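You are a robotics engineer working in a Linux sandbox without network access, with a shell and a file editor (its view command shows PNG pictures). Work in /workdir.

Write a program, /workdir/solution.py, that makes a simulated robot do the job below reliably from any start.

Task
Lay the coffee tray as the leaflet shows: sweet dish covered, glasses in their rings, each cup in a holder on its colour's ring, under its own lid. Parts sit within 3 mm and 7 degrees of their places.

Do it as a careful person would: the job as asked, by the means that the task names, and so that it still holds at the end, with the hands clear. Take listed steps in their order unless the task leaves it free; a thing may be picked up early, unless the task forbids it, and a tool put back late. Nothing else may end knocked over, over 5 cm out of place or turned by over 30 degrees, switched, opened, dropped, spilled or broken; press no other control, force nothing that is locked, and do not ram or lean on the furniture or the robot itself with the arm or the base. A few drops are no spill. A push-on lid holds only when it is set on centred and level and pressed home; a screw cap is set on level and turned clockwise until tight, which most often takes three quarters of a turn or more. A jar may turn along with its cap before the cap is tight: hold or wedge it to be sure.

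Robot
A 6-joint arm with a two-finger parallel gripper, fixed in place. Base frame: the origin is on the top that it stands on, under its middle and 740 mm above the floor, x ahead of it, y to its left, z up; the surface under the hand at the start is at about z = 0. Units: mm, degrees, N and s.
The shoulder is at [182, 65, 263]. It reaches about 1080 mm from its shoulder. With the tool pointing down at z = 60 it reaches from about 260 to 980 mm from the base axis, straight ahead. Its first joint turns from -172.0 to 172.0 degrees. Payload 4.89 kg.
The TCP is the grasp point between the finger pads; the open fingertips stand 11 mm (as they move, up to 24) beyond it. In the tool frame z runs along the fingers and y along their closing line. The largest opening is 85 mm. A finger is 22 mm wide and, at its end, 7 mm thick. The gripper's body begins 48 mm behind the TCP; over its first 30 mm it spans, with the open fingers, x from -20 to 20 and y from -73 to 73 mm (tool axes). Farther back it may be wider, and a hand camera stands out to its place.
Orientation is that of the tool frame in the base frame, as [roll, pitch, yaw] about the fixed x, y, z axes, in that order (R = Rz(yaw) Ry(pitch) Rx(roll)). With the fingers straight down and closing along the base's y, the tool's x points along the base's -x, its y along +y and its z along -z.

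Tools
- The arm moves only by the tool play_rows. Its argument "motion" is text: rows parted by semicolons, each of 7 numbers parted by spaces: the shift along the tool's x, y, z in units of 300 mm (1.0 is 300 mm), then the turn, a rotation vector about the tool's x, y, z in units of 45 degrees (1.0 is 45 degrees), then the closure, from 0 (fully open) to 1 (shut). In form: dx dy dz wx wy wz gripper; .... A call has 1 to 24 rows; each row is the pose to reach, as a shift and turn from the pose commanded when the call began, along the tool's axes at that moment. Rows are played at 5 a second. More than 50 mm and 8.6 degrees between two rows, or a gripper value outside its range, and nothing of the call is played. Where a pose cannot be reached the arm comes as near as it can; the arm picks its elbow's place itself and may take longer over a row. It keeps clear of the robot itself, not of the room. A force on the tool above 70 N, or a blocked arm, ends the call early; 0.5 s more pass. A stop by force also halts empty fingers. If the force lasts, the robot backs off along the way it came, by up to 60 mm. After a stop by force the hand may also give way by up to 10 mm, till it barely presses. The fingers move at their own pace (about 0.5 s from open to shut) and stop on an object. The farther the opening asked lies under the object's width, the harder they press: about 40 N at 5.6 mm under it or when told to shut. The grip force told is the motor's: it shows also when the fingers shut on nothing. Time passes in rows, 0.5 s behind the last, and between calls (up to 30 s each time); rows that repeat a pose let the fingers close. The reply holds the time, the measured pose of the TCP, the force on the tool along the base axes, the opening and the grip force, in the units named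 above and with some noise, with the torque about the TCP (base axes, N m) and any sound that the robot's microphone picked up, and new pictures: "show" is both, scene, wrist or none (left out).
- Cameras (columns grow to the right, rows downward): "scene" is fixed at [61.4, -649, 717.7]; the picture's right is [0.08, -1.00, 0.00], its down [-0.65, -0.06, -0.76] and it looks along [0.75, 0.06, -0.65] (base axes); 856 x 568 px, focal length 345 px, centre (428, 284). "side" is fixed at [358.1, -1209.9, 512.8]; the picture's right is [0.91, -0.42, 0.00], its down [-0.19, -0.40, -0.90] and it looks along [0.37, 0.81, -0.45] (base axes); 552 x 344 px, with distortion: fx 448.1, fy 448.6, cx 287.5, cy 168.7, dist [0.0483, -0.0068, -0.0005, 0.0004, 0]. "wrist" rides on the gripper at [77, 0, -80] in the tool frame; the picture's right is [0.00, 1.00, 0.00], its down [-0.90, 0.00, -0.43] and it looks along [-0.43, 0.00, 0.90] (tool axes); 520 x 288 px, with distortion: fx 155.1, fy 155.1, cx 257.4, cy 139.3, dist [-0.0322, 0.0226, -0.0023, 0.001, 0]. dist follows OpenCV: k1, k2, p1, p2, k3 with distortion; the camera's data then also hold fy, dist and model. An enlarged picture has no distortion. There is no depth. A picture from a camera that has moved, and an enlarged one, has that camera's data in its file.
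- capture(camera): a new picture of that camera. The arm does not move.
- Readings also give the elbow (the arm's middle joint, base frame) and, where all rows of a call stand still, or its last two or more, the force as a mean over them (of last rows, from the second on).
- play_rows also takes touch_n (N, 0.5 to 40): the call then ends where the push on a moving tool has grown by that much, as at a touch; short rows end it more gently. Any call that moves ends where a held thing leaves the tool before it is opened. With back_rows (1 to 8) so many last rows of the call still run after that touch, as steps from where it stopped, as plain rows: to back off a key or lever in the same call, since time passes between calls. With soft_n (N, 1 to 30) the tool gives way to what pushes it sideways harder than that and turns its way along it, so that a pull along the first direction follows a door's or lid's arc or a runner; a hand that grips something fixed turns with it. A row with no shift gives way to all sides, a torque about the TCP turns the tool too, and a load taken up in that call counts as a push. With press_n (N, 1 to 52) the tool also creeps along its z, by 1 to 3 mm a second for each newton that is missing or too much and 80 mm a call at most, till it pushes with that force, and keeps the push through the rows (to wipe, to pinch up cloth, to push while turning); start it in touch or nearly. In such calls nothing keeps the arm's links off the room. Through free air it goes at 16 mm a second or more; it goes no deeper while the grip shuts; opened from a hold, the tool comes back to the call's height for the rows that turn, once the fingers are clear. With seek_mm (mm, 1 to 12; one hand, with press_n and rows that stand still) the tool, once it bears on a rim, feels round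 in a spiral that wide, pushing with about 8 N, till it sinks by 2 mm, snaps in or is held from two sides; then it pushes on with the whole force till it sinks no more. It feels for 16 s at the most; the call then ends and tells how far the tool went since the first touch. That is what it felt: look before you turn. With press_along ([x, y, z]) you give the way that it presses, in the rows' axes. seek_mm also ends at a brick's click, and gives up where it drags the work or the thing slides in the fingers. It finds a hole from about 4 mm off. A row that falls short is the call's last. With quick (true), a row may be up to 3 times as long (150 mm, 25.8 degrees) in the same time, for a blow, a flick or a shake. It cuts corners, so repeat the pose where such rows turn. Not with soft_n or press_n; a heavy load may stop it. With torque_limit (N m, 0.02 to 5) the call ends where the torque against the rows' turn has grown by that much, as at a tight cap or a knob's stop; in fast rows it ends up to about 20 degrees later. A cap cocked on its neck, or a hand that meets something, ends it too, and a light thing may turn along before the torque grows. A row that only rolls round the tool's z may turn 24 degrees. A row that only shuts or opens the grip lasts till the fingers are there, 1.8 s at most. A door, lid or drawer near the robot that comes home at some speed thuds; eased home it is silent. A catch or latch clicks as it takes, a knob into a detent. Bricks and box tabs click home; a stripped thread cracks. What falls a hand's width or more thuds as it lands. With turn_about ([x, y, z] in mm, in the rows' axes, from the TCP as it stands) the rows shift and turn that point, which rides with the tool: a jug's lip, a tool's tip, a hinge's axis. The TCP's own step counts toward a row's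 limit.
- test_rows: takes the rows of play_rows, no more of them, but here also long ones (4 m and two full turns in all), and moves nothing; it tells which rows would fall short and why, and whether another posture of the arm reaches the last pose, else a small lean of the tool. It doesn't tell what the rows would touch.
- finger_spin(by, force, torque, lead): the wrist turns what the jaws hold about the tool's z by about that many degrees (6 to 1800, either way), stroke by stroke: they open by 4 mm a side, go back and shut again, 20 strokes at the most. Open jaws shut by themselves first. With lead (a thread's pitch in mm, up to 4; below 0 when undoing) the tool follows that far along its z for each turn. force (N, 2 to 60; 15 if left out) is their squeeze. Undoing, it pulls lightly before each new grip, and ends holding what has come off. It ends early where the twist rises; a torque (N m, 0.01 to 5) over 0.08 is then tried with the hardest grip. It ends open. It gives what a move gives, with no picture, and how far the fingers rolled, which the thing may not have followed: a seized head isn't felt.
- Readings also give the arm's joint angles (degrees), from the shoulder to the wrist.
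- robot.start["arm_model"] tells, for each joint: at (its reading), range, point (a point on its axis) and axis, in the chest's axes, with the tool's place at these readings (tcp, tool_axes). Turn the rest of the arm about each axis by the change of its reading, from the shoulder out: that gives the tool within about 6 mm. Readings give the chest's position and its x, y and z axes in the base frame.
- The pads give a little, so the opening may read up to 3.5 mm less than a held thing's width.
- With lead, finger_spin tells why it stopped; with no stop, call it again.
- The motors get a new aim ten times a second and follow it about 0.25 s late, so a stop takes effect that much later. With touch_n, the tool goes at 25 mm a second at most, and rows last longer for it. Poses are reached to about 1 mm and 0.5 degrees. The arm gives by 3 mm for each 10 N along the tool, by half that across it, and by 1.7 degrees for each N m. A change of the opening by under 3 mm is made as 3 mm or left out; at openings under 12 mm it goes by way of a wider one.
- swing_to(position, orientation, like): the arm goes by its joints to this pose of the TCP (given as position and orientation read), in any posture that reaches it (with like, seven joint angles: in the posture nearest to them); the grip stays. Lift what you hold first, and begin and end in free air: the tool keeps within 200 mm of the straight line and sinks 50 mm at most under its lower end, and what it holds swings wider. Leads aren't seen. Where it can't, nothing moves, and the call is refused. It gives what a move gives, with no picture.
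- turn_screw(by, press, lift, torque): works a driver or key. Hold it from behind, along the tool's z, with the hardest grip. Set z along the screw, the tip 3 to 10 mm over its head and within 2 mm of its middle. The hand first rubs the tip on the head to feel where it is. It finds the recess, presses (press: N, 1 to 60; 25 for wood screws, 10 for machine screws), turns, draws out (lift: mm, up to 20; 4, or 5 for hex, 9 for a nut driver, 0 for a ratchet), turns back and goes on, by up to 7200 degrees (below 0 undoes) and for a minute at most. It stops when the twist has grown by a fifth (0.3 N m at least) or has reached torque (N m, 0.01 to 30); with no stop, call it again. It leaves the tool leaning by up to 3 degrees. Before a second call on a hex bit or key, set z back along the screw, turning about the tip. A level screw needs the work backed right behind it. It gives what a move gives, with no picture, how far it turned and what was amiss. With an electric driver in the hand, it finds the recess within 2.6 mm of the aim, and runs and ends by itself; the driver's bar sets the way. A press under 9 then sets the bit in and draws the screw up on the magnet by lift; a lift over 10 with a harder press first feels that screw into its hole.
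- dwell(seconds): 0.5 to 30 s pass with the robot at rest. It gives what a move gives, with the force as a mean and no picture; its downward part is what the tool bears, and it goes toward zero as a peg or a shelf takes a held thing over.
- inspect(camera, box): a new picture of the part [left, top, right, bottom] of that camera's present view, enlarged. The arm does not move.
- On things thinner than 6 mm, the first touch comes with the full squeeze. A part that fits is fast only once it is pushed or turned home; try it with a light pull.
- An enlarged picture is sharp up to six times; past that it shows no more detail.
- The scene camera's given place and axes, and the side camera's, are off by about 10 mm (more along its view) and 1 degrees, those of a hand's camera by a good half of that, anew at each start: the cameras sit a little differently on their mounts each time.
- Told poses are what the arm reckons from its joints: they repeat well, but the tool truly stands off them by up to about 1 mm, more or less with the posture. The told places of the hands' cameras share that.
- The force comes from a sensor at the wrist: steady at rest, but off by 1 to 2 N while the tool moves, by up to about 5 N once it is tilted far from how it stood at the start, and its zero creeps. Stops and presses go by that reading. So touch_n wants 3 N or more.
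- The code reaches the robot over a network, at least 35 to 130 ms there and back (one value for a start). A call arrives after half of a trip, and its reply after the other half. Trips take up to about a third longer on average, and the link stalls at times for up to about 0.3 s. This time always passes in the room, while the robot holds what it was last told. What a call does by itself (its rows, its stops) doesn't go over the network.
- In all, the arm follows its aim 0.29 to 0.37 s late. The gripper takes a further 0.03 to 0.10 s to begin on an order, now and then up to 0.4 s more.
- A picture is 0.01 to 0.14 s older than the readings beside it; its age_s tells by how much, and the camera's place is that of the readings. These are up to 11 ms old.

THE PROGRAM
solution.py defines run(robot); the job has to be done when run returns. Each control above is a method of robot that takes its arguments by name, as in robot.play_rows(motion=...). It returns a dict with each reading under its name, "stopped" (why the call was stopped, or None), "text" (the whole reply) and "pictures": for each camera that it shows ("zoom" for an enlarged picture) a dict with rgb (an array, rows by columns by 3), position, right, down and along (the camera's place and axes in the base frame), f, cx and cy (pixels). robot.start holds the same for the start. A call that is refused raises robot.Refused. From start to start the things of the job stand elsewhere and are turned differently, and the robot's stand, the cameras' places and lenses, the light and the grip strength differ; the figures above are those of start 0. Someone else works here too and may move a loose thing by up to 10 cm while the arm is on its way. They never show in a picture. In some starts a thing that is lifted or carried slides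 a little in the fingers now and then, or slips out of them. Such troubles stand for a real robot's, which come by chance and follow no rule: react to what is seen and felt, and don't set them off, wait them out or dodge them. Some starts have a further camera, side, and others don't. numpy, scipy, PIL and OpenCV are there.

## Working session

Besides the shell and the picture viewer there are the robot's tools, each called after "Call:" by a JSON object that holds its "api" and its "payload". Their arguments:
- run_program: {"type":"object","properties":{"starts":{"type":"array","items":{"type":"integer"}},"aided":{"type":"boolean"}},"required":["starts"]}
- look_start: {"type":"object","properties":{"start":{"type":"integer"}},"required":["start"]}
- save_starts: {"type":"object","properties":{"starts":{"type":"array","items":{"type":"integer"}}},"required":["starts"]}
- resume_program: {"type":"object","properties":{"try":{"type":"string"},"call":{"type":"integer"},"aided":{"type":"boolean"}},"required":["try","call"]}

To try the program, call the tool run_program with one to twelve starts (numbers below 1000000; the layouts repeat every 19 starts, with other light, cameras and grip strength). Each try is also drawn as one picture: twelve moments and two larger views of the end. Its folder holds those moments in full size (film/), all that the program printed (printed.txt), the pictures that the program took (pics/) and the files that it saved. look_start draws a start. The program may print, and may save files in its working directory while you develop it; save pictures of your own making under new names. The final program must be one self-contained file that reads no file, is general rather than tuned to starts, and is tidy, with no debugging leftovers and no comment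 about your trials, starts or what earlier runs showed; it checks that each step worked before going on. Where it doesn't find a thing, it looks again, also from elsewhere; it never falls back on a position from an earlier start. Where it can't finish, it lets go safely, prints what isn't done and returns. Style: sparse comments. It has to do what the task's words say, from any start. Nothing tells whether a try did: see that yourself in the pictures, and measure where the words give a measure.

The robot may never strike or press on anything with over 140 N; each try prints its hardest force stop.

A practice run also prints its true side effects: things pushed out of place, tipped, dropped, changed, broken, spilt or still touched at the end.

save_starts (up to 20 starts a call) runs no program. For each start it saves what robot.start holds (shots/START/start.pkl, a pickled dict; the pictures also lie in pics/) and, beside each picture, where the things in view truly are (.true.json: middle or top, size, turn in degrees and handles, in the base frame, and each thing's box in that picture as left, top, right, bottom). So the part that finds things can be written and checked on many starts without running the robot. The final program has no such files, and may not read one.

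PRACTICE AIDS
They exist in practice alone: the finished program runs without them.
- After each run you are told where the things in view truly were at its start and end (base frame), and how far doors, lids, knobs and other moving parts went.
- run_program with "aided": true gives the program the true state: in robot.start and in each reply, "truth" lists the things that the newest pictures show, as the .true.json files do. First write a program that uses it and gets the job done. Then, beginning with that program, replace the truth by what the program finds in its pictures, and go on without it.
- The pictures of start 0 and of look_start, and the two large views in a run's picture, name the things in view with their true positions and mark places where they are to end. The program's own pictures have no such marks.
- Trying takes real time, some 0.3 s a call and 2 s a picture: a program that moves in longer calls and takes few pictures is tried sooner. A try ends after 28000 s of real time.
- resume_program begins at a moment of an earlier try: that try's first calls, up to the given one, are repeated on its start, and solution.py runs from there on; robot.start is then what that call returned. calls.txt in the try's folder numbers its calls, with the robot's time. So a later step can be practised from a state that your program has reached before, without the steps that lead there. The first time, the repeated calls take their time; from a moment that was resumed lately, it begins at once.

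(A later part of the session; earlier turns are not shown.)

View /tmp/m.png

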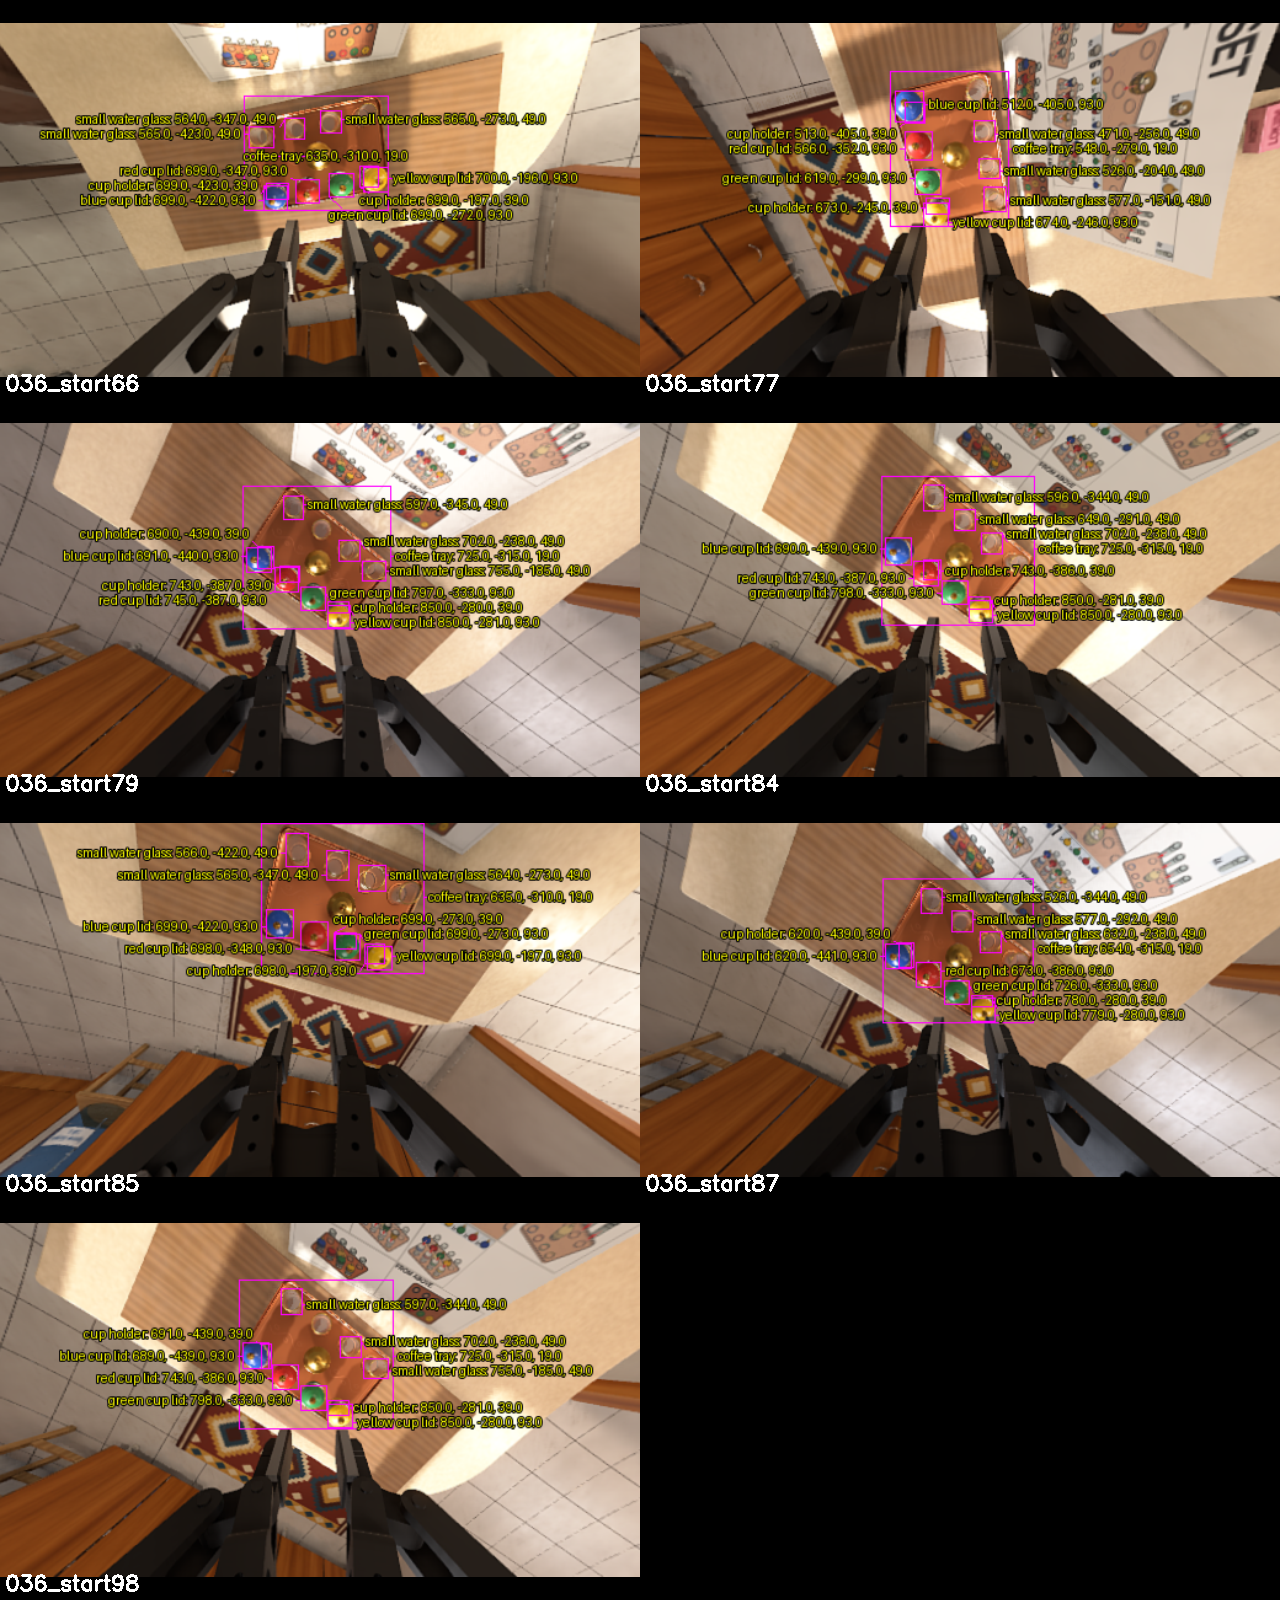

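```bash
cd /workdir && ls && wc -l src/* && grep -v '  refit' runs/036_start87/log.txt | grep -v 'hardest press' | grep -n '#3[6-9][0-9]\|#40[0-9]' | head -80
```

```text
dev
pics
runs
shots
solution.py
src
start0
      0 src/__pycache__
     66 src/a_base.py
    235 src/b_parts.py
    292 src/c_arm.py
    272 src/d_see.py
    235 src/e_find.py
    156 src/e_plan.py
    150 src/f_eyes.py
    438 src/g_job.py
   1844 totalwc: src/__pycache__: Is a directory
```

```bash
cd /workdir && cat src/c_arm.py
```

```text
from b_parts import *  # DEV


# ---------------------------------------------------------------- the arm

SHOULDER = np.array([60., 0, 263])
UPPER_ARM, FOREARM, SIDESTEP, WRIST, HAND = 425., 392., 134., 100., 242.
JOINTS_FROM = np.array([-104, -88, 20, -55, 28, -171])
JOINTS_TO = np.array([165, 105, 155, 215, 152, 171])
OPENING = 85.
DOWN = np.diag([-1., 1, -1])
ROW_MM, ROW_DEG = 45., 8.
UNSEEN = [((170, 1000), 225), ((170, 300), 45)]  # so far beyond the board's end and side, keep above this height


def hand_pose(yaw, lean):
    """Fingers down, leaning toward `yaw`; the camera is on the side away from `yaw`."""
    return turn(np.multiply.outer(yaw, Z)) @ turn(np.multiply.outer(lean, -Y)) @ DOWN


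def fingertip(opening):
    return np.sqrt(57.5 ** 2 - (opening / 2 - 5.5) ** 2) - 33


def solve_arm(poses):
    """Joint angles for a stack of tool poses, and balls (centres, radii) round the arm's links."""
    z = poses.R[..., 2]
    hub = poses.p - HAND * z
    w = hub - SHOULDER
    q1 = heading(w) - np.degrees(np.arcsin(np.minimum(SIDESTEP / norm(w[:, :2]), 1)))
    ahead, left = compass(q1), compass(q1 + 90)
    link = unit(np.cross(z, left))
    wrist = hub - WRIST * link - SIDESTEP * left
    a, b = dot(wrist - SHOULDER, ahead), wrist[:, 2] - SHOULDER[2]
    q3 = np.arccos(np.clip((a * a + b * b - UPPER_ARM ** 2 - FOREARM ** 2) / (2 * UPPER_ARM * FOREARM), -1, 1))
    q2 = np.arctan2(a, b) - np.arctan2(FOREARM * np.sin(q3), UPPER_ARM + FOREARM * np.cos(q3))
    q4 = (q2 + q3 - np.arctan2(-link[:, 2], dot(link, ahead)) + 1.4) % (2 * np.pi) - 1.4
    q6 = np.arctan2(dot(link, poses.R[..., 1]), -dot(link, poses.R[..., 0]))
    joints = np.c_[q1, np.degrees(np.c_[q2, q3, q4]), angle(z, left), np.degrees(q6)]
    elbow = SHOULDER + UPPER_ARM * (np.sin(q2)[:, None] * ahead + np.cos(q2)[:, None] * Z)
    upper, fore = elbow - SHOULDER, wrist - elbow
    balls = [(elbow + t * fore + 7 * left, 50) for t in np.arange(.2, .95, .1)]
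    balls += [(elbow + .06 * fore + s * left, r) for s, r in ((5, 66), (55, 60))]
    balls += [(SHOULDER + .925 * upper + s * left, 89) for s in (110, 145)]
    balls += [(SHOULDER + t * upper + 138 * left, 46) for t in np.arange(.35, .8, .06)]
    balls += [(wrist - .02 * fore + s * left, r) for s, r in ((-5, 70), (30, 70), (82, 56), (134, 56))]
    balls += [(hub - s * link, r) for s, r in ((125, 52), (60, 56), (0, 56))]
    balls += [(hub + s * z, 53) for s in (-28, 40, 88)]
    return joints, np.stack([c for c, _ in balls], 1), np.array([r for _, r in balls], float)


def reachable(joints):
    return ((joints > JOINTS_FROM) & (joints < JOINTS_TO)).all(-1) & (joints[:, 2] + joints[:, 3] < 340)


def finger_points(opening):
    half, tip = opening / 2, fingertip(opening)
    return np.array([(x, s * (half + y), tip - z) for x in (-11, -5.5, 0, 5.5, 11) for s in (-1, 1)
                     for y, z in ((0, 0), (7, 0), (0, 8), (8, 12), (0, 18), (11, 24), (0, 36), (16, 34))])


def hand_balls(opening):
    half, tip = opening / 2, fingertip(opening)
    balls = [(x, s * (half + y), tip - z, r) for x in (-7, 7) for s in (-1, 1)
             for y, z, r in ((10, 45, 9), (24, 51, 9))]
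    balls += [(x, y, -64, 16) for x in (-5, 5) for y in (-57, -30, 0, 30, 57)]
    balls += [(0, y, -88, 22) for y in (-45, 45)] + [(0, 0, -95, 40), (0, 0, -128, 46)]
    balls += [(82, 0, -92, 30), (58, 0, -112, 22)]
    balls = np.array(balls, float)
    return balls[:, :3], balls[:, 3]


def hand_blocks(opening):
    """Convex pieces of the gripper, as far as it shows in the hand's camera."""
    half, tip = opening / 2, fingertip(opening)
    pieces = [[(12, half - 1, tip + 1), (12, half + 9, tip + 1), (12, half - 1, tip - 40), (14, half + 18, tip - 38)],
              [(20, half, tip - 38), (20, half + 33, tip - 44), (20, 75, -85), (20, 6, -62)],
              [(22, 0, -47), (22, 30, -47), (38, 0, -85), (38, 38, -85)]]
    return [np.array([(x * sx, y * sy, z) for x, y, z in piece for sx in (-1, 1)])
            for piece in pieces for sy in (-1, 1)]


def sweep(a, b, swing=None, mm=ROW_MM, degrees=ROW_DEG):
    """Poses along the straight way from a to b, turning by `swing` about the vertical."""
    if swing is None:
        swing = wrap(heading(b.R[:, 1]) - heading(a.R[:, 1]))
    rest = rotvec(a.R.T @ turn(-swing * Z) @ b.R)
    count = max(1, int(np.ceil(max(norm(b.p - a.p) / mm, (abs(swing) + norm(rest)) / degrees))))
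    t = np.arange(1, count + 1)[:, None] / count
    return Pose(a.p + t * (b.p - a.p), turn(t * swing * Z) @ a.R @ turn(t * rest))


def swing_within_range(a, b):
    """The turn about the vertical from a to b that doesn't run the last joint into its stop."""
    joints = solve_arm(Pose.join([a, b]))[0]
    rough = (joints[1, 0] - joints[0, 0]) - (joints[1, 5] - joints[0, 5])
    return rough + wrap(heading(b.R[:, 1]) - heading(a.R[:, 1]) - rough)


@dataclass
class Room:
    """What is known to be in the way: table, board, tray, leaflet and the parts."""
    tray: Pose = None
    board: Pose = None
    leaflet: Pose = None
    parts: list = field(default_factory=list)
    rings: list = field(default_factory=list)
    failed: list = field(default_factory=list)  # poses of the hand that led to trouble

    @staticmethod
    def outside(frame, half, points):
        d = abs(frame.local(points)[..., :2]) - half
        return norm(np.maximum(d, 0)) + np.minimum(d.max(-1), 0)

    def floor(self, points):
        on_board = self.outside(self.board, BOARD_HALF, points) < 0
        return np.where(self.outside(self.tray, TRAY_HALF, points) < 0, self.tray.p[2], BOARD_Z * on_board)

    def fixed_gap(self, points):
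        z = points[..., 2]

        def block(outside, top):
            return np.where(outside > 0, np.hypot(outside, np.maximum(z - top, 0)), z - top)

        gap = np.minimum(z, block(norm(points[..., :2]) - 250, 50))
        if self.board:
            gap = np.minimum(gap, block(self.outside(self.board, BOARD_HALF, points), BOARD_Z))
            for half, top in UNSEEN:
                gap = np.minimum(gap, block(-self.outside(self.board, BOARD_HALF + half, points), top))
        if self.tray:
            outside = self.outside(self.tray, TRAY_HALF, points)
            gap = np.minimum(gap, block(outside, self.tray.p[2] + 3))
            gap = np.minimum(gap, block(abs(outside + 4) - 4, self.tray.p[2] + 10))
        if self.leaflet:
            local = self.leaflet.local(points)
            section = np.maximum(((local - LEAFLET[2]) @ LEAFLET_NORMALS.T).max(-1), -local[..., 1])
            beside = abs(local[..., 0]) - LEAFLET[2, 0]
            gap = np.minimum(gap, np.where(beside > 0, np.hypot(beside, np.maximum(section, 0)), section) - 9)
        return gap

    def changed(self, without=None, adding=None):
        return replace(self, parts=[p for p in self.parts + [adding] if p and p is not without])

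    def gap(self, points, reach=60, berth=0):
        """How far the points are from anything. Parts count within `reach`, and as larger by `berth`."""
        gap = self.fixed_gap(points)
        low = points[..., 2] < 120 + reach
        points, gaps = points[low], gap[low]
        for part in self.parts:
            near = (abs(points - part.middle) < 35 + reach).all(-1)
            gaps[near] = np.minimum(gaps[near], part.gap(points[near]) - berth)
        gap[low] = gaps
        return gap

    def clearance(self, poses, opening, load=None):
        """For each pose the least gap between the robot (and its load) and the room; -99 out of reach."""
        joints, links, radii = solve_arm(poses)
        ok = reachable(joints)
        result = np.full(len(poses), -99.)
        if ok.any():
            poses, links = poses[ok], links[ok]
            centres, sizes = hand_balls(opening)
            hand = poses.world(centres)
            points = finger_points(opening) if load is None else np.vstack([finger_points(opening), load])
            own = norm(hand[:, :, None] - links[:, None, :12]) - sizes[:, None] - radii[:12]
            column = norm(hand[..., :2] - SHOULDER[:2]) - sizes - 190
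            result[ok] = np.minimum.reduce([
                (self.gap(links, 100, 8) - radii).min(1), (self.gap(hand) - sizes).min(1) - 2,
                self.gap(poses.world(points), 25).min(1), own.min((1, 2)) - 4, column.min(1)])
        return result

    def passable(self, corners, opening, load=None, margin=12.):
        """Whether the way through these poses is clear; near and just above its ends it may be tight."""
        way = Pose.join([corners[0]] + [sweep(a, b, swing_within_range(a, b), 14, 5)
                                        for a, b in zip(corners, corners[1:])])
        joints = solve_arm(way)[0]
        if not reachable(joints[1:]).all() or abs(np.diff(joints, axis=0)).max() > 25:
            return False
        gaps = self.clearance(way, opening, load)
        needed = margin
        for end in (0, -1):
            off = way.p - way.p[end]
            shaft = (norm(off[:, :2]) < 2) & (norm(off) < 70)
            funnel = gaps[end] - 1.5 + .1 * np.maximum(norm(off) - 30, 0)
            needed = np.minimum(needed, np.where(shaft, min(gaps[end] - 1.5, 1.5), funnel))
        return gaps[-1] > 0 and (gaps >= needed).all()

    def route(self, start, goal, opening, load=None):
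        """Corners of a clear way from start to goal, or None.

        It passes above the tallest loose part, as things may have been moved. A load goes no higher
        than it must, and by way of the board's middle line, where a fall would do the least harm.
        """
        low = finger_points(opening) if load is None else np.vstack([finger_points(opening), load])
        tops = [p.hull[:, 2].max() for p in self.parts if self.outside(self.tray, TRAY_HALF, p.foot) > 0]
        straight = sweep(start, goal, swing_within_range(start, goal), 14, 5)

        def lifted(pose, height):
            return pose.shifted(max(0, height - pose.p[2]) * Z)

        def over_loose(pose, rise=0):
            top = 80 if load is None else max(tops + [50])
            return lifted(pose, pose.p[2] + top + 5 + rise - pose.world(low)[:, 2].min())

        def detours():
            length = norm((goal.p - start.p)[:2])
            if load is not None and length > 120:
                half = straight[len(straight) // 2]
                half = Pose(np.r_[half.p[:2], 0], half.R)
                inward = -np.clip(self.board.local(half.p)[1], -length / 3, length / 3) * self.board.R[:, 1]
                for rise, share in product(range(0, 70, 16), (1, .5, 0)):
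                    yield [over_loose(a, rise) for a in (start, half.shifted(share * inward), goal)]
            yield [over_loose(start), over_loose(goal)] if length > 70 else []
            level = max(start.p[2], goal.p[2], 130)
            for rise in (0, 30, 70):
                yield [lifted(start, level + rise), lifted(goal, level + rise)]
            yield []
            rng = np.random.default_rng(0)
            for k in range(160):
                p = (start.p + goal.p) / 2 + rng.normal(size=3) * [1, 1, 0] * (60 + k)
                p[2] = rng.uniform(min(level, 200), max(level, 160) + 20 + 2 * k)
                ends = [lifted(a, a.p[2] + rng.choice([0, 40, 120, 250])) for a in (start, goal)]
                R = hand_pose(heading(p) + rng.uniform(-70, 70), 0.) if k % 3 == 2 and load is None \
                    else straight.R[rng.integers(len(straight))]
                yield [ends[0], Pose(p, R), ends[1]]

        for middle in detours():
            corners = [start]
            for pose in middle + [goal]:
                if pose is goal or min(norm(pose.p - goal.p), norm(pose.p - corners[-1].p)) > 1:
                    corners.append(pose)
            if self.passable(corners, opening, load):
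                return corners
        return None


class Trouble(Exception):
    """A step didn't go as planned; the job looks again and retries."""


class Arm:
    def __init__(self, robot):
        self.robot = robot
        self.reading = robot.start
        self.aim = self.pose
        self.opening = self.width

    @property
    def pose(self):
        R = Rotation.from_euler('xyz', self.reading['orientation'], degrees=True).as_matrix()
        return Pose(np.array(self.reading['position'], float), R)

    @property
    def width(self):
        return self.reading['grip_width']

    def play(self, poses, **options):
        """Plays the poses as rows. Returns why the arm stopped early, or None."""
        closure = np.clip(1 - self.opening / OPENING, 0, 1)
        for first in range(0, len(poses), 24):
            rows = poses[first:first + 24]
            table = np.c_[self.aim.local(rows.p) / 300, rotvec(self.aim.R.T @ rows.R) / 45, [closure] * len(rows)]
            motion = ';'.join(' '.join(f'{v:.6f}' for v in row) for row in table)
            try:
                self.reading = self.robot.play_rows(motion=motion, **options)
            except self.robot.Refused as refusal:
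                raise Trouble(f'a move was refused: {refusal}') from None
            self.aim, stopped = rows[-1], self.reading['stopped']
            miss = max(norm(self.pose.p - self.aim.p) / 2.5, norm(rotvec(self.pose.R.T @ self.aim.R)))
            if stopped or miss > 1:
                self.aim = self.pose
            if stopped or miss > 3:
                return stopped or 'the arm fell short'
        return None

    def follow(self, corners, mm=ROW_MM):
        rows = []
        for a, b in zip([self.aim] + corners, corners):
            rows += [sweep(a, b, swing_within_range(a, b), mm), b]
        stopped = self.play(Pose.join(rows))
        if stopped:
            raise Trouble(stopped)

    def feel(self, legs, force):
        """Goes along the legs, each (goal, mm a row), till it touches something. Returns why it stopped."""
        starts = [self.aim] + [goal for goal, _ in legs]
        rows = [sweep(a, b, swing_within_range(a, b), mm) for a, (b, mm) in zip(starts, legs)]
        return self.play(Pose.join(rows), touch_n=force)

    def grip(self, opening):
        self.opening = float(np.clip(opening, 0, OPENING))
        self.play(Pose.join([self.aim] * 3))
```

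```bash
cd /workdir && cat src/g_job.py
```

```text
from f_eyes import *  # DEV


# ---------------------------------------------------------------- the job

ON_TOP = {'cover': 29.6, 'cup': 13., 'lid': 42.}
INNER_FIRST = (1, 2, 0, 3)
STEEPEST = 30
RAKE_STROKE = 45.
TRIES_A_PLACE = 10


@dataclass(eq=False)
class Place:
    """Where a part belongs: in a ring, or on the part of the place below."""
    kind: str
    colour: str
    ring: int
    below: 'Place' = None

    @property
    def column(self):
        return (self.below.column if self.below else []) + [self]


def places_for(colours):
    """All places, in the leaflet's order, for holder rings of these colours."""
    dish = Place('dish', '', 8)
    glasses = [Place('glass', '', 4 + k) for k in INNER_FIRST]
    holders = [Place('holder', '', k) for k in INNER_FIRST]
    cups = [Place('cup', colours[below.ring], below.ring, below) for below in holders]
    lids = [Place('lid', below.colour, below.ring, below) for below in cups]
    return [dish, Place('cover', '', 8, dish)] + glasses + holders + cups + lids


def seated(part, goal, within=2.6):
    return norm((part.middle - goal.middle)[:2]) < within and abs(part.foot[2] - goal.foot[2]) < 2.2 \
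        and angle(part.axis, goal.axis) < 5


def handiest(parts, goal):
    return sorted(parts, key=lambda p: norm(p.foot - goal.foot) + 20 * p.tilt)


class Job:
    def __init__(self, robot):
        self.arm, self.room = Arm(robot), Room()
        self.eyes = Eyes(robot, self.arm, self.room)
        self.places, self.doubted = [], []
        self.held = None

    def note(self, *words, **data):  # DEV
        pass  # DEV

    def begin(self):
        for extra in (0, 20, -20):
            try:
                views = self.eyes.set_up(extra)
                self.note('set up', *[w for line in self.eyes.log for w in line])  # DEV
                self.lay_out_rings()
                self.places = places_for(ring_colours(views, self.room.tray))
                views = self.eyes.survey()
                self.room.board = search_board(views, self.room.tray)
                return self.take_stock(views)
            except Trouble as trouble:
                print(trouble.args[0])
        raise Trouble('the things on the table could not be made out')

    def lay_out_rings(self):
        self.room.rings = [Part(f'{kind} ring', self.room.tray.world(centre * [1, 1, 0]), Z)
                           for kind, centre in zip(['holder'] * 4 + ['glass'] * 4 + ['dish'], RINGS)]

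    # ------------------------------------------------------------ what is where

    def seat(self, place):
        """What the part of this place rests in, or would."""
        return self.occupant(place.below) or self.goal(place.below) if place.below else self.room.rings[place.ring]

    def goal(self, place):
        return Part(place.kind, self.seat(place).at(ON_TOP.get(place.kind, 0)), Z, place.colour)

    def centred_goal(self, place):
        """The goal, drawn toward the ring's middle within the seat's play so that offsets don't add up."""
        goal = self.goal(place)
        inward = (self.room.rings[place.ring].foot - goal.foot) * [1, 1, 0]
        return replace(goal, foot=goal.foot + unit(inward) * min(norm(inward), .6))

    def occupant(self, place):
        goal = self.goal(place)
        return next((p for p in self.room.parts if p.name == goal.name and seated(p, goal)), None)

    def loose(self):
        laid = [self.occupant(place) for place in self.places]
        return [part for part in self.room.parts if part not in laid]

    def others(self, part):
        return self.room.changed(without=part).parts

    def replace_part(self, old, new):
        self.room.parts = self.room.changed(old, new).parts
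        return new

    def covered(self, part):
        return any(part is self.occupant(p.below) and self.occupant(p) for p in self.places if p.below)

    def take_stock(self, views, centre=None):
        """Brings the list of parts up to date with these views."""
        room = self.room
        for part in sorted(room.parts, key=lambda p: -p.foot[2]):
            shown = sum(outline(part, v, 5, self.others(part))[2] for v in showing(views, part.middle, 10))
            if shown > .6 and not self.covered(part):
                seen = self.refit(part, views)
                if part not in self.loose():
                    if seen and seated(seen, part, 1.2):
                        continue
                    seen = self.refit(part, self.eyes.look_closely(part))
                self.replace_part(part, seen)
        self.find_laid(views)
        area = (room.board.world([0, 60, 0]), BOARD_HALF + [100, 90]) if centre is None else (centre, (190, 190))
        room.parts += search_parts(views, room, *area, self.doubted)
        self.note('stock', len(room.parts), dict(lacking(room.parts)), views=views)  # DEV

    def find_laid(self, views):
        """Adds lacking parts that stand in their places, and with them what they hide."""
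        room = self.room
        for place in reversed(self.places):
            column = [self.goal(p) for p in place.column if not self.occupant(p)]
            if column and not self.occupant(place) and all(lacking(room.parts)[p.kind, p.colour] for p in column):
                seen = self.refit(column[-1], views, column[:-1])
                if seen and sure(seen) and all(apart(seen, p) for p in self.loose()):
                    room.parts += column[:-1] + [seen]

    def check_tray(self, views):
        """Finds the tray anew if its empty rings aren't where they were."""
        room = self.room
        empty = [ring for ring in room.rings
                 if showing(views, ring.foot, 0) and all(p.gap(ring.foot[None]) > 25 for p in room.parts)]
        found = [sure(fit(ring, views, (1.5, 1.5, 0, 0, 0, 0), others=room.parts)) for ring in empty]
        if len(found) > 1 and sum(found) < len(found) / 3:
            before, loose = room.tray, self.loose()
            room.tray = self.eyes.find_tray_again()
            room.parts = [p if p in loose else p.carried(before, room.tray) for p in room.parts]
            self.lay_out_rings()

    def refit(self, part, views, under=()):
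        """The part as these views show it, or None. It is taken to stand as before unless it clearly doesn't."""
        others = self.others(part) + list(under)
        if part.tilt < 3:
            level = fit(part, views, (2, 2, 0, 0, 0, 0), others=others)
            free = fit(level, views, (1, 1, 1.5, 3, 3, 0), others=others)
            self.note('  refit', part.name, level.match, free.match, free.middle - level.middle, free.tilt)  # DEV
            askew = free.tilt > 4.5 or abs(free.middle - level.middle)[2] > 3.5
            seen = free if askew and free.match > level.match + .05 else level
        else:
            seen = fit(part, views, (2, 2, 1, 2, 2, 4), others=others)
        seen.match = support(seen, views, others + self.room.rings)
        self.last = seen  # DEV
        return seen if sure(seen, expected=True) else None

    def look_at(self, part):
        """The part as a close picture shows it now."""
        view = self.eyes.close_up(part.hull, 9)
        seen = self.refit(part, [view])
        self.note('look', part.name, self.last.foot - part.foot, self.last.tilt, self.last.match, views=[view], parts=[part, self.last])  # DEV
        if not self.replace_part(part, seen):
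            self.doubted.append(part)
            raise Trouble(f'the {part.name} is not where it was', part.middle)
        return seen

    def look_at_held(self):
        """Corrects where the held part is thought to sit, as it may have slid or turned in the fingers."""
        hand, hold = self.arm.pose, self.held
        part = hold.part.placed(hand)
        view = self.eyes.close_up(hand.world(hold.load), 8)
        options = dict(axes=hand.R, pivot=hand.world(hold.contact), others=self.room.parts)
        near = fit(part, [view], (1.2, .7, 0, 0, 0, 0), **options)
        grip = Pose(options['pivot'], hand.R)
        slid = [part.carried(grip, Pose(grip.p + slide * way, grip.R @ turn(pitch * Y)))
                for slide, way, pitch in product(range(0, 22, 3), (-Z, hand.R[:, 2]), (-14, 0, 14)) if near.match < .6]
        rough = [fit(p, [view], (1.8, .7, 1.5, 1, 5, 1), passes=1, step=4, **options) for p in slid]
        free = fit(max(rough + [near], key=lambda p: p.match), [view], (1, .5, 1, 1, 2, 1), **options)
        shift = free.middle - near.middle
        moved = norm(np.cross(shift, unit(view.eye - near.middle))) > 1.5 or norm(shift) > 4.5 \
            or angle(free.axis, near.axis) > 4
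        seen = free if moved and free.match > near.match + .07 else near
        self.note('held', (near.within(hand).foot - hold.part.foot), near.match, 'free', free.within(hand).foot - hold.part.foot,  # DEV
                  angle(free.axis, part.axis), free.match, views=[view], parts=[part, near, free])  # DEV
        if sure(seen, expected=True):
            self.held = replace(hold, part=seen.within(hand))
        return self.held.part.placed(hand)

    def find_seat(self, place):
        seat, held = self.seat(place), self.held.part.placed(self.arm.pose)
        view = self.eyes.close_up(seat.hull, 7)
        seen = fit(seat, [view], (1.2, 1.2, 0, 0, 0, 0), others=self.others(seat) + [held])
        self.note('seat', seat.name, seen.foot - seat.foot, seen.match, views=[view], parts=[seat, seen])  # DEV
        if not sure(seen, expected=True):
            raise Trouble(f'the {seat.name} is not where it was', seat.foot)
        if place.below:
            self.replace_part(seat, seen)
        else:
            self.room.rings[place.ring] = seen

    # ------------------------------------------------------------ taking and setting down

    def carry(self, pose):
        """Takes the held part to where it isn't yet seen, so the last leg ends at a touch."""
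        arm = self.arm
        corners = self.room.route(arm.aim, pose, arm.opening, self.held.load)
        if not corners:
            raise Trouble('there is no clear way')
        self.note('carry', [c.world(self.held.part.hull)[:, 2].min() for c in corners], 'len', norm(pose.p - arm.aim.p))  # DEV
        if len(corners) > 2:
            arm.follow(corners[1:-1])
        stopped = arm.feel([(pose, 10.)], 8)
        self.check_grip()
        if stopped:
            arm.follow([arm.aim.shifted(30 * Z)], 15)
            raise Trouble(f'the {self.held.part.name} has met something', pose.p)
        arm.follow([pose])

    def check_grip(self):
        if self.held and self.arm.width < self.arm.opening + 1.5:
            point, name, self.held = self.arm.pose.p, self.held.part.name, None
            raise Trouble(f'the {name} slipped out', point)

    def take(self, part, plan):
        arm, hold, take = self.arm, plan.hold, plan.take
        arm.opening = hold.opening
        if not self.eyes.travel(take.backed(STAND_OFF)):
            raise Trouble('there is no clear way')
        for back in (25 + max(0, -hold.part.hull[:, 2].min()), 0):
            seen = self.look_at(part)
            if norm(seen.middle - part.middle) > 3.5 or angle(seen.axis, part.axis) > 8:
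                raise Trouble(f'the {part.name} has moved', seen.middle)
            part, take = seen, hold.pose_near(seen, take)
            if self.room.clearance(Pose.join([take]), hold.opening).min() < -.5:
                raise Trouble(f'there is no room for the hand to take the {part.name}')
            arm.follow([take.backed(arm.aim.local(take.p)[2])])
            stopped = arm.feel([(take.backed(back), 5.)], 6) if not back else arm.follow([take.backed(back)], 30)
            if stopped:
                raise Trouble(f'something is in the way to the {part.name}', part.middle)
        hand = arm.pose
        arm.grip(hold.width - SQUEEZE)
        self.note('grip', hold.width, arm.width, arm.reading['grip_force'], arm.reading['wrist_force'])  # DEV
        if not hold.width - SQUEEZE + 1.5 < arm.width < hold.width + 3:
            raise Trouble(f'the {part.name} is not between the fingers', part.middle)
        held = part.within(hand)
        centred = held.foot - Y * held.at(dot(hold.contact - held.foot, held.axis))[1]
        self.held = replace(hold, part=replace(held, foot=centred))
        self.replace_part(part, None)
        arm.follow([arm.aim.shifted(20 * Z)], 10)
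        self.check_grip()

    def set_down(self, target, put, place=None):
        arm, room = self.arm, self.room
        top = max([target.foot[2] + 5] + [p.hull[:, 2].max() for p in room.parts if p.gap(target.hull).min() < 3])
        above = (top + 40 - target.foot[2]) * Z
        aside = -unit(put.R[:, 0] * [1, 1, 0]) * np.clip(24 + 60 * put.R[2, 0], 0, 50) if place else 0
        self.carry(put.shifted(above + aside))
        for _ in range(3):
            self.look_at_held()
            if place:
                self.find_seat(place)
                target = self.centred_goal(place)
            put = self.held.pose_near(target, put)
            if room.clearance(Pose.join([put, put.shifted(above / 2)]), arm.width).min() < -1:
                raise Trouble(f'there is no room for the hand to set the {target.name} down')
            arm.follow([put.shifted(above - 16 * Z)], 20)
            part = self.feel_for_seat(target, put, 2. if place else 5.)
            if part:
                return self.release(replace(part, foot=np.r_[part.foot[:2], target.foot[2]], axis=target.axis))
            arm.follow([arm.aim.shifted(above - (arm.aim.p - put.p) * Z), put.shifted(above + aside)], 15)
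        raise Trouble(f'the {target.name} does not sit', target.foot)

    def feel_for_seat(self, target, put, tolerance):
        """Lowers the part till it stands at its seat's height; each touch on the rim rules some places out."""
        arm = self.arm
        offsets = grid(span(4, .25), span(4, .25), [0])
        odds, offset = np.exp(-.5 * norm(offsets / .9) ** 2), np.zeros(3)
        for _ in range(5):
            aim = put.shifted(offset)
            touched = arm.feel([(aim.shifted(7 * Z), 4.), (aim.shifted(-5 * Z), 1.)], 4)
            self.check_grip()
            expected, part = self.held.part.placed(arm.pose), self.look_at_held()
            miss = part.foot - target.foot
            self.note('touch', bool(touched), miss, arm.reading['wrist_force'])  # DEV
            if touched and miss[2] < tolerance and angle(part.axis, target.axis) < 6:
                return part
            if not touched or miss[2] > 9 or norm(part.foot - expected.foot) > 2:
                break
            odds *= np.where(norm((offsets - miss)[:, :2]) < 1.2, .08, 1)
            offset = offsets[np.argmax(np.exp(-cdist(offsets, offsets, 'sqeuclidean')) @ odds)]
            arm.follow([arm.aim.shifted(3 * Z), put.shifted(offset + max(miss[2] + 3, 8) * Z)])
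        return None

    def release(self, part):
        arm = self.arm
        arm.grip(self.held.opening)
        self.held = None
        self.room.parts.append(part)
        arm.follow([arm.aim.backed(25)], 12)
        arm.follow([arm.aim.backed(45)])
        return self.look_at(part)

    def park(self):
        """Sets what is held on a free spot of the board, or else down where it is."""
        arm = self.arm
        for spot in free_spots(self.room, self.held.part.placed(arm.pose)):
            for _, put in approaches(self.room.changed(adding=spot), spot, self.held, arm.aim)[:2]:
                try:
                    return self.set_down(spot, put)
                except Trouble as trouble:
                    if not self.held:
                        raise
                    print(trouble.args[0])
        arm.feel([(arm.aim.shifted(-arm.aim.p[2] * Z), 4.)], 4)
        return self.release(self.held.part.placed(arm.pose))

    # ------------------------------------------------------------ the order of the work

    def move(self, parts, place=None):
        """Brings one of the parts to the place, or else to a free spot. False if there is no way to."""
        for part in parts:
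            targets = [(self.goal(place), STEEPEST)] if place else ((s, 180) for s in free_spots(self.room, part))
            plan = plan_move(self.room, self.arm.aim, part, targets)
            if plan:
                self.note('\nMOVE', part.name, part.foot, part.tilt, 'lean', plan.hold.lean, 'cost', plan.hold.cost, bool(place))  # DEV
                self.room.failed.append(plan.take)
                self.take(part, plan)
                self.room.failed[-1] = plan.put
                self.set_down(plan.target, plan.put, place)
                self.room.failed.pop()
                return True
        return False

    def draw_in(self, part):
        """Draws a part that is too far off nearer, with the foot of a glass. False if there is no need or way to."""
        arm, room = self.arm, self.room
        stroke = -RAKE_STROKE * unit(part.middle * [1, 1, 0])
        drawn = replace(part, foot=part.foot + stroke)
        blocked = any(other.gap(drawn.hull).min() < 8 for other in self.others(part))
        if blocked or leeway(room, part) > min(8, leeway(room, drawn)):
            return False
        for glass in handiest((p for p in room.parts if p.kind == 'glass'), part):
            plan = plan_move(room, arm.aim, glass, ((rake, 180) for rake in rakes(glass, part)))
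            way = plan and [plan.put, plan.put.shifted(stroke)]
            if way and room.changed(part).changed(glass).passable(way, plan.hold.width, plan.hold.part.hull, 3):
                self.note('\nMOVE', 'rake', glass.foot, plan.target.foot, plan.target.tilt, 'lean', plan.hold.lean, 'cost', plan.hold.cost)  # DEV
                self.take(glass, plan)
                self.carry(plan.put.shifted(40 * Z))
                self.look_at_held()
                behind = self.held.pose_near(plan.target, plan.put)
                arm.feel([(behind, 5.), (behind.shifted(stroke), 4.)], 5)
                self.replace_part(part, replace(part, foot=part.foot + .9 * (arm.aim.p - behind.p) * [1, 1, 0]))
                arm.follow([arm.aim.shifted(6 * unit(Z - unit(stroke))), arm.aim.shifted(50 * Z)], 10)
                self.recover([drawn.middle])
                return True
        return False

    def step(self, place):
        """Fills the place, or makes one move that leads there."""
        goal, loose = self.goal(place), self.loose()
        parts = handiest((p for p in loose if p.name == goal.name), goal)
        if not parts:
            raise Trouble(f'no {goal.name} is to be seen')
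        if self.move([p for p in loose if p is not parts[0] and p.gap(goal.hull).min() < 4]):
            return

        def nearness(other):
            return min(other.gap(p.hull).min() for p in (parts[0], goal))

        neighbours = sorted((p for p in loose if p not in parts and nearness(p) < 90), key=nearness)
        if not (self.move(parts, place) or self.move(parts) or self.draw_in(parts[0]) or self.move(neighbours)):
            raise Trouble(f'there is no way to take the {goal.name}', parts[0].middle)

    def let_go(self):
        """Leaves the hand empty, open and drawn back."""
        arm = self.arm
        self.check_grip()
        if self.held:
            self.park()
        elif arm.aim.p[2] < OVERHEAD / 2:
            arm.grip(max(arm.opening, arm.width + 10 * (arm.reading['grip_force'] > 1)))
            ways = [arm.aim.backed(40), arm.aim.shifted(40 * Z)]
            gaps = np.minimum(self.room.clearance(Pose.join(ways), arm.opening), 3)
            with suppress(Trouble):
                arm.follow([ways[gaps.argmax()]], 15)

    def recover(self, points):
        """Frees the hand and looks round the points where something went wrong."""
        for _ in range(3):
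            try:
                self.let_go()
                while points:
                    views = self.eyes.look_round(points[-1])
                    self.check_tray(views)
                    self.take_stock(views, points.pop())
                if lacking(self.room.parts):
                    self.take_stock(self.eyes.survey())
                return
            except Trouble as trouble:
                print(trouble.args[0])
                points += trouble.args[1:]

    def undone(self):
        return [place for place in self.places if not all(map(self.occupant, place.column))]

    def lay(self):
        self.begin()
        tries = Counter()
        for _ in range(4):
            while open_places := [p for p in self.undone() if all(tries[q] < TRIES_A_PLACE for q in p.column)]:
                tries[open_places[0]] += 1
                try:
                    self.step(open_places[0])
                except Trouble as trouble:
                    print(trouble.args[0])
                    self.note('TROUBLE', trouble.args[0])  # DEV
                    self.recover(list(trouble.args[1:]))
            undone = self.undone()
            self.recover([self.room.tray.p])
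            if self.undone() == undone:
                return


def run(robot):
    job = Job(robot)
    try:
        job.lay()
    except (Trouble, robot.Refused) as trouble:
        print('stopped:', trouble.args[0])
        with suppress(Trouble, robot.Refused):
            job.let_go()
    with suppress(Trouble, robot.Refused):
        job.eyes.rise()
    undone = [job.goal(place).name for place in job.undone()] if job.places else ['everything']
    print('not done: ' + ', '.join(undone) if undone else 'the tray is laid')
```

```bash
cd /workdir && ls runs/036_start87 && grep -v '  refit' runs/036_start87/log.txt | grep -v 'hardest press' | wc && grep -v '  refit' runs/036_start87/log.txt | grep -v 'hardest press' | sed -n 1,5p | cut -c1-250; grep -n '^!!' runs/036_start87/log.txt | grep -v 'hardest press' | cut -c1-400; cat dev/rec.py
```

```text
calls.txt
film
film.png
log.txt
notes.pkl
pics
printed.txt
solution.py
    254    2438   12633
set up leaflet 0.60 rings 48 9 0.21 [-5.8 -0.2 -6.1 -0.5 0.2 0.3] leaflet 0.62 #20 t31
stock 18 {} #70 t65

MOVE dish [526.0 -492.7 12.0] 0.00 lean 0.00 cost 0.00 True #70 t65
look dish [0.7 -0.1 0.0] 0.00 0.70 #72 t99
import pickle,time,numpy as np,cv2
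class Rec:
    def __init__(s,robot):
        s.robot=robot; s.start=robot.start; s.Refused=robot.Refused; s.n=0; s.truth=robot.start.get('truth'); s.t=0; s.last=robot.start
    def __getattr__(s,name):
        f=getattr(s.robot,name)
        def call(**k):
            r=f(**k); s.n+=1; s.truth=r.get('truth',s.truth); s.t=r.get('time',s.t)
            if 'position' in r: s.last=r
            if name=='play_rows':
                extra=[l for l in r['text'].split('\n') if not l.startswith(('time','position','orientation','wrist_force','ft_torque','grip_','joint','elbow','chest','truth','mean force','stops so far')) and 'as much as was asked' not in l and l.strip()]
                if extra: s.log('!!',s.n,' | '.join(extra)[:300],r['position'],r['wrist_force'],r['grip_width'])
            return r
        return call
    def log(s,*a): print(*a,file=open('log.txt','a'))
def pack(v):
    return dict(png=cv2.imencode('.png',v.rgb)[1],position=v.told.p,right=v.told.R[:,0],down=v.told.R[:,1],along=v.told.R[:,2],f=v.f,cx=v.centre[0]+.5,cy=v.centre[1]+.5,hand=(v.hand.p,v.hand.R) if v.hand else None,opening=v.opening)
def unpack(d,mount):
    from d_see import View,Pose
    return View(dict(d,rgb=cv2.imdecode(d['png'],1)),mount,Pose(*d['hand']) if d['hand'] else None,d['opening'])
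def fmt(w):
    if isinstance(w,(float,np.floating)): return '%.2f'%w
    if isinstance(w,(np.ndarray,list)): return '['+' '.join('%.1f'%x for x in np.ravel(w))+']'
    return str(w)
def instrument(job,robot):
    def note(*words,views=(),parts=()):
        robot.log(*[fmt(w) for w in words],f'#{robot.n} t{robot.t:.0f}')
        if views or words[0].endswith('MOVE'):
            with open('notes.pkl','ab') as f:
                pickle.dump(dict(words=words,n=robot.n,views=[pack(v) for v in views],parts=parts,room=job.room,mount=job.eyes.mount,held=job.held,rings=job.room.rings,truth=robot.truth,places=job.places),f)
    job.note=note
def notes(folder):
    out=[]
    with open(folder+'/notes.pkl','rb') as f:
        while True:
            try: out.append(pickle.load(f))
            except EOFError: return out
def revive(job,n):
    job.room.__dict__.update(n['room'].__dict__); job.eyes.mount=n['mount']; job.held=n['held']; job.room.rings=n['rings']; job.places=n['places']
def resumed(robot,folder,call):
    from g_job import Job
    robot=Rec(robot)
    robot.start=dict(robot.start,pictures={'wrist':robot.capture(camera='wrist')['pictures']['wrist']}); robot.n=call
    job=Job(robot); instrument(job,robot)
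    N=notes('/workdir/runs/'+folder)
    revive(job,min(N,key=lambda n:abs(n['n']-call-.4)))
    if job.held: job.arm.opening=job.held.width-8
    return robot,job
```

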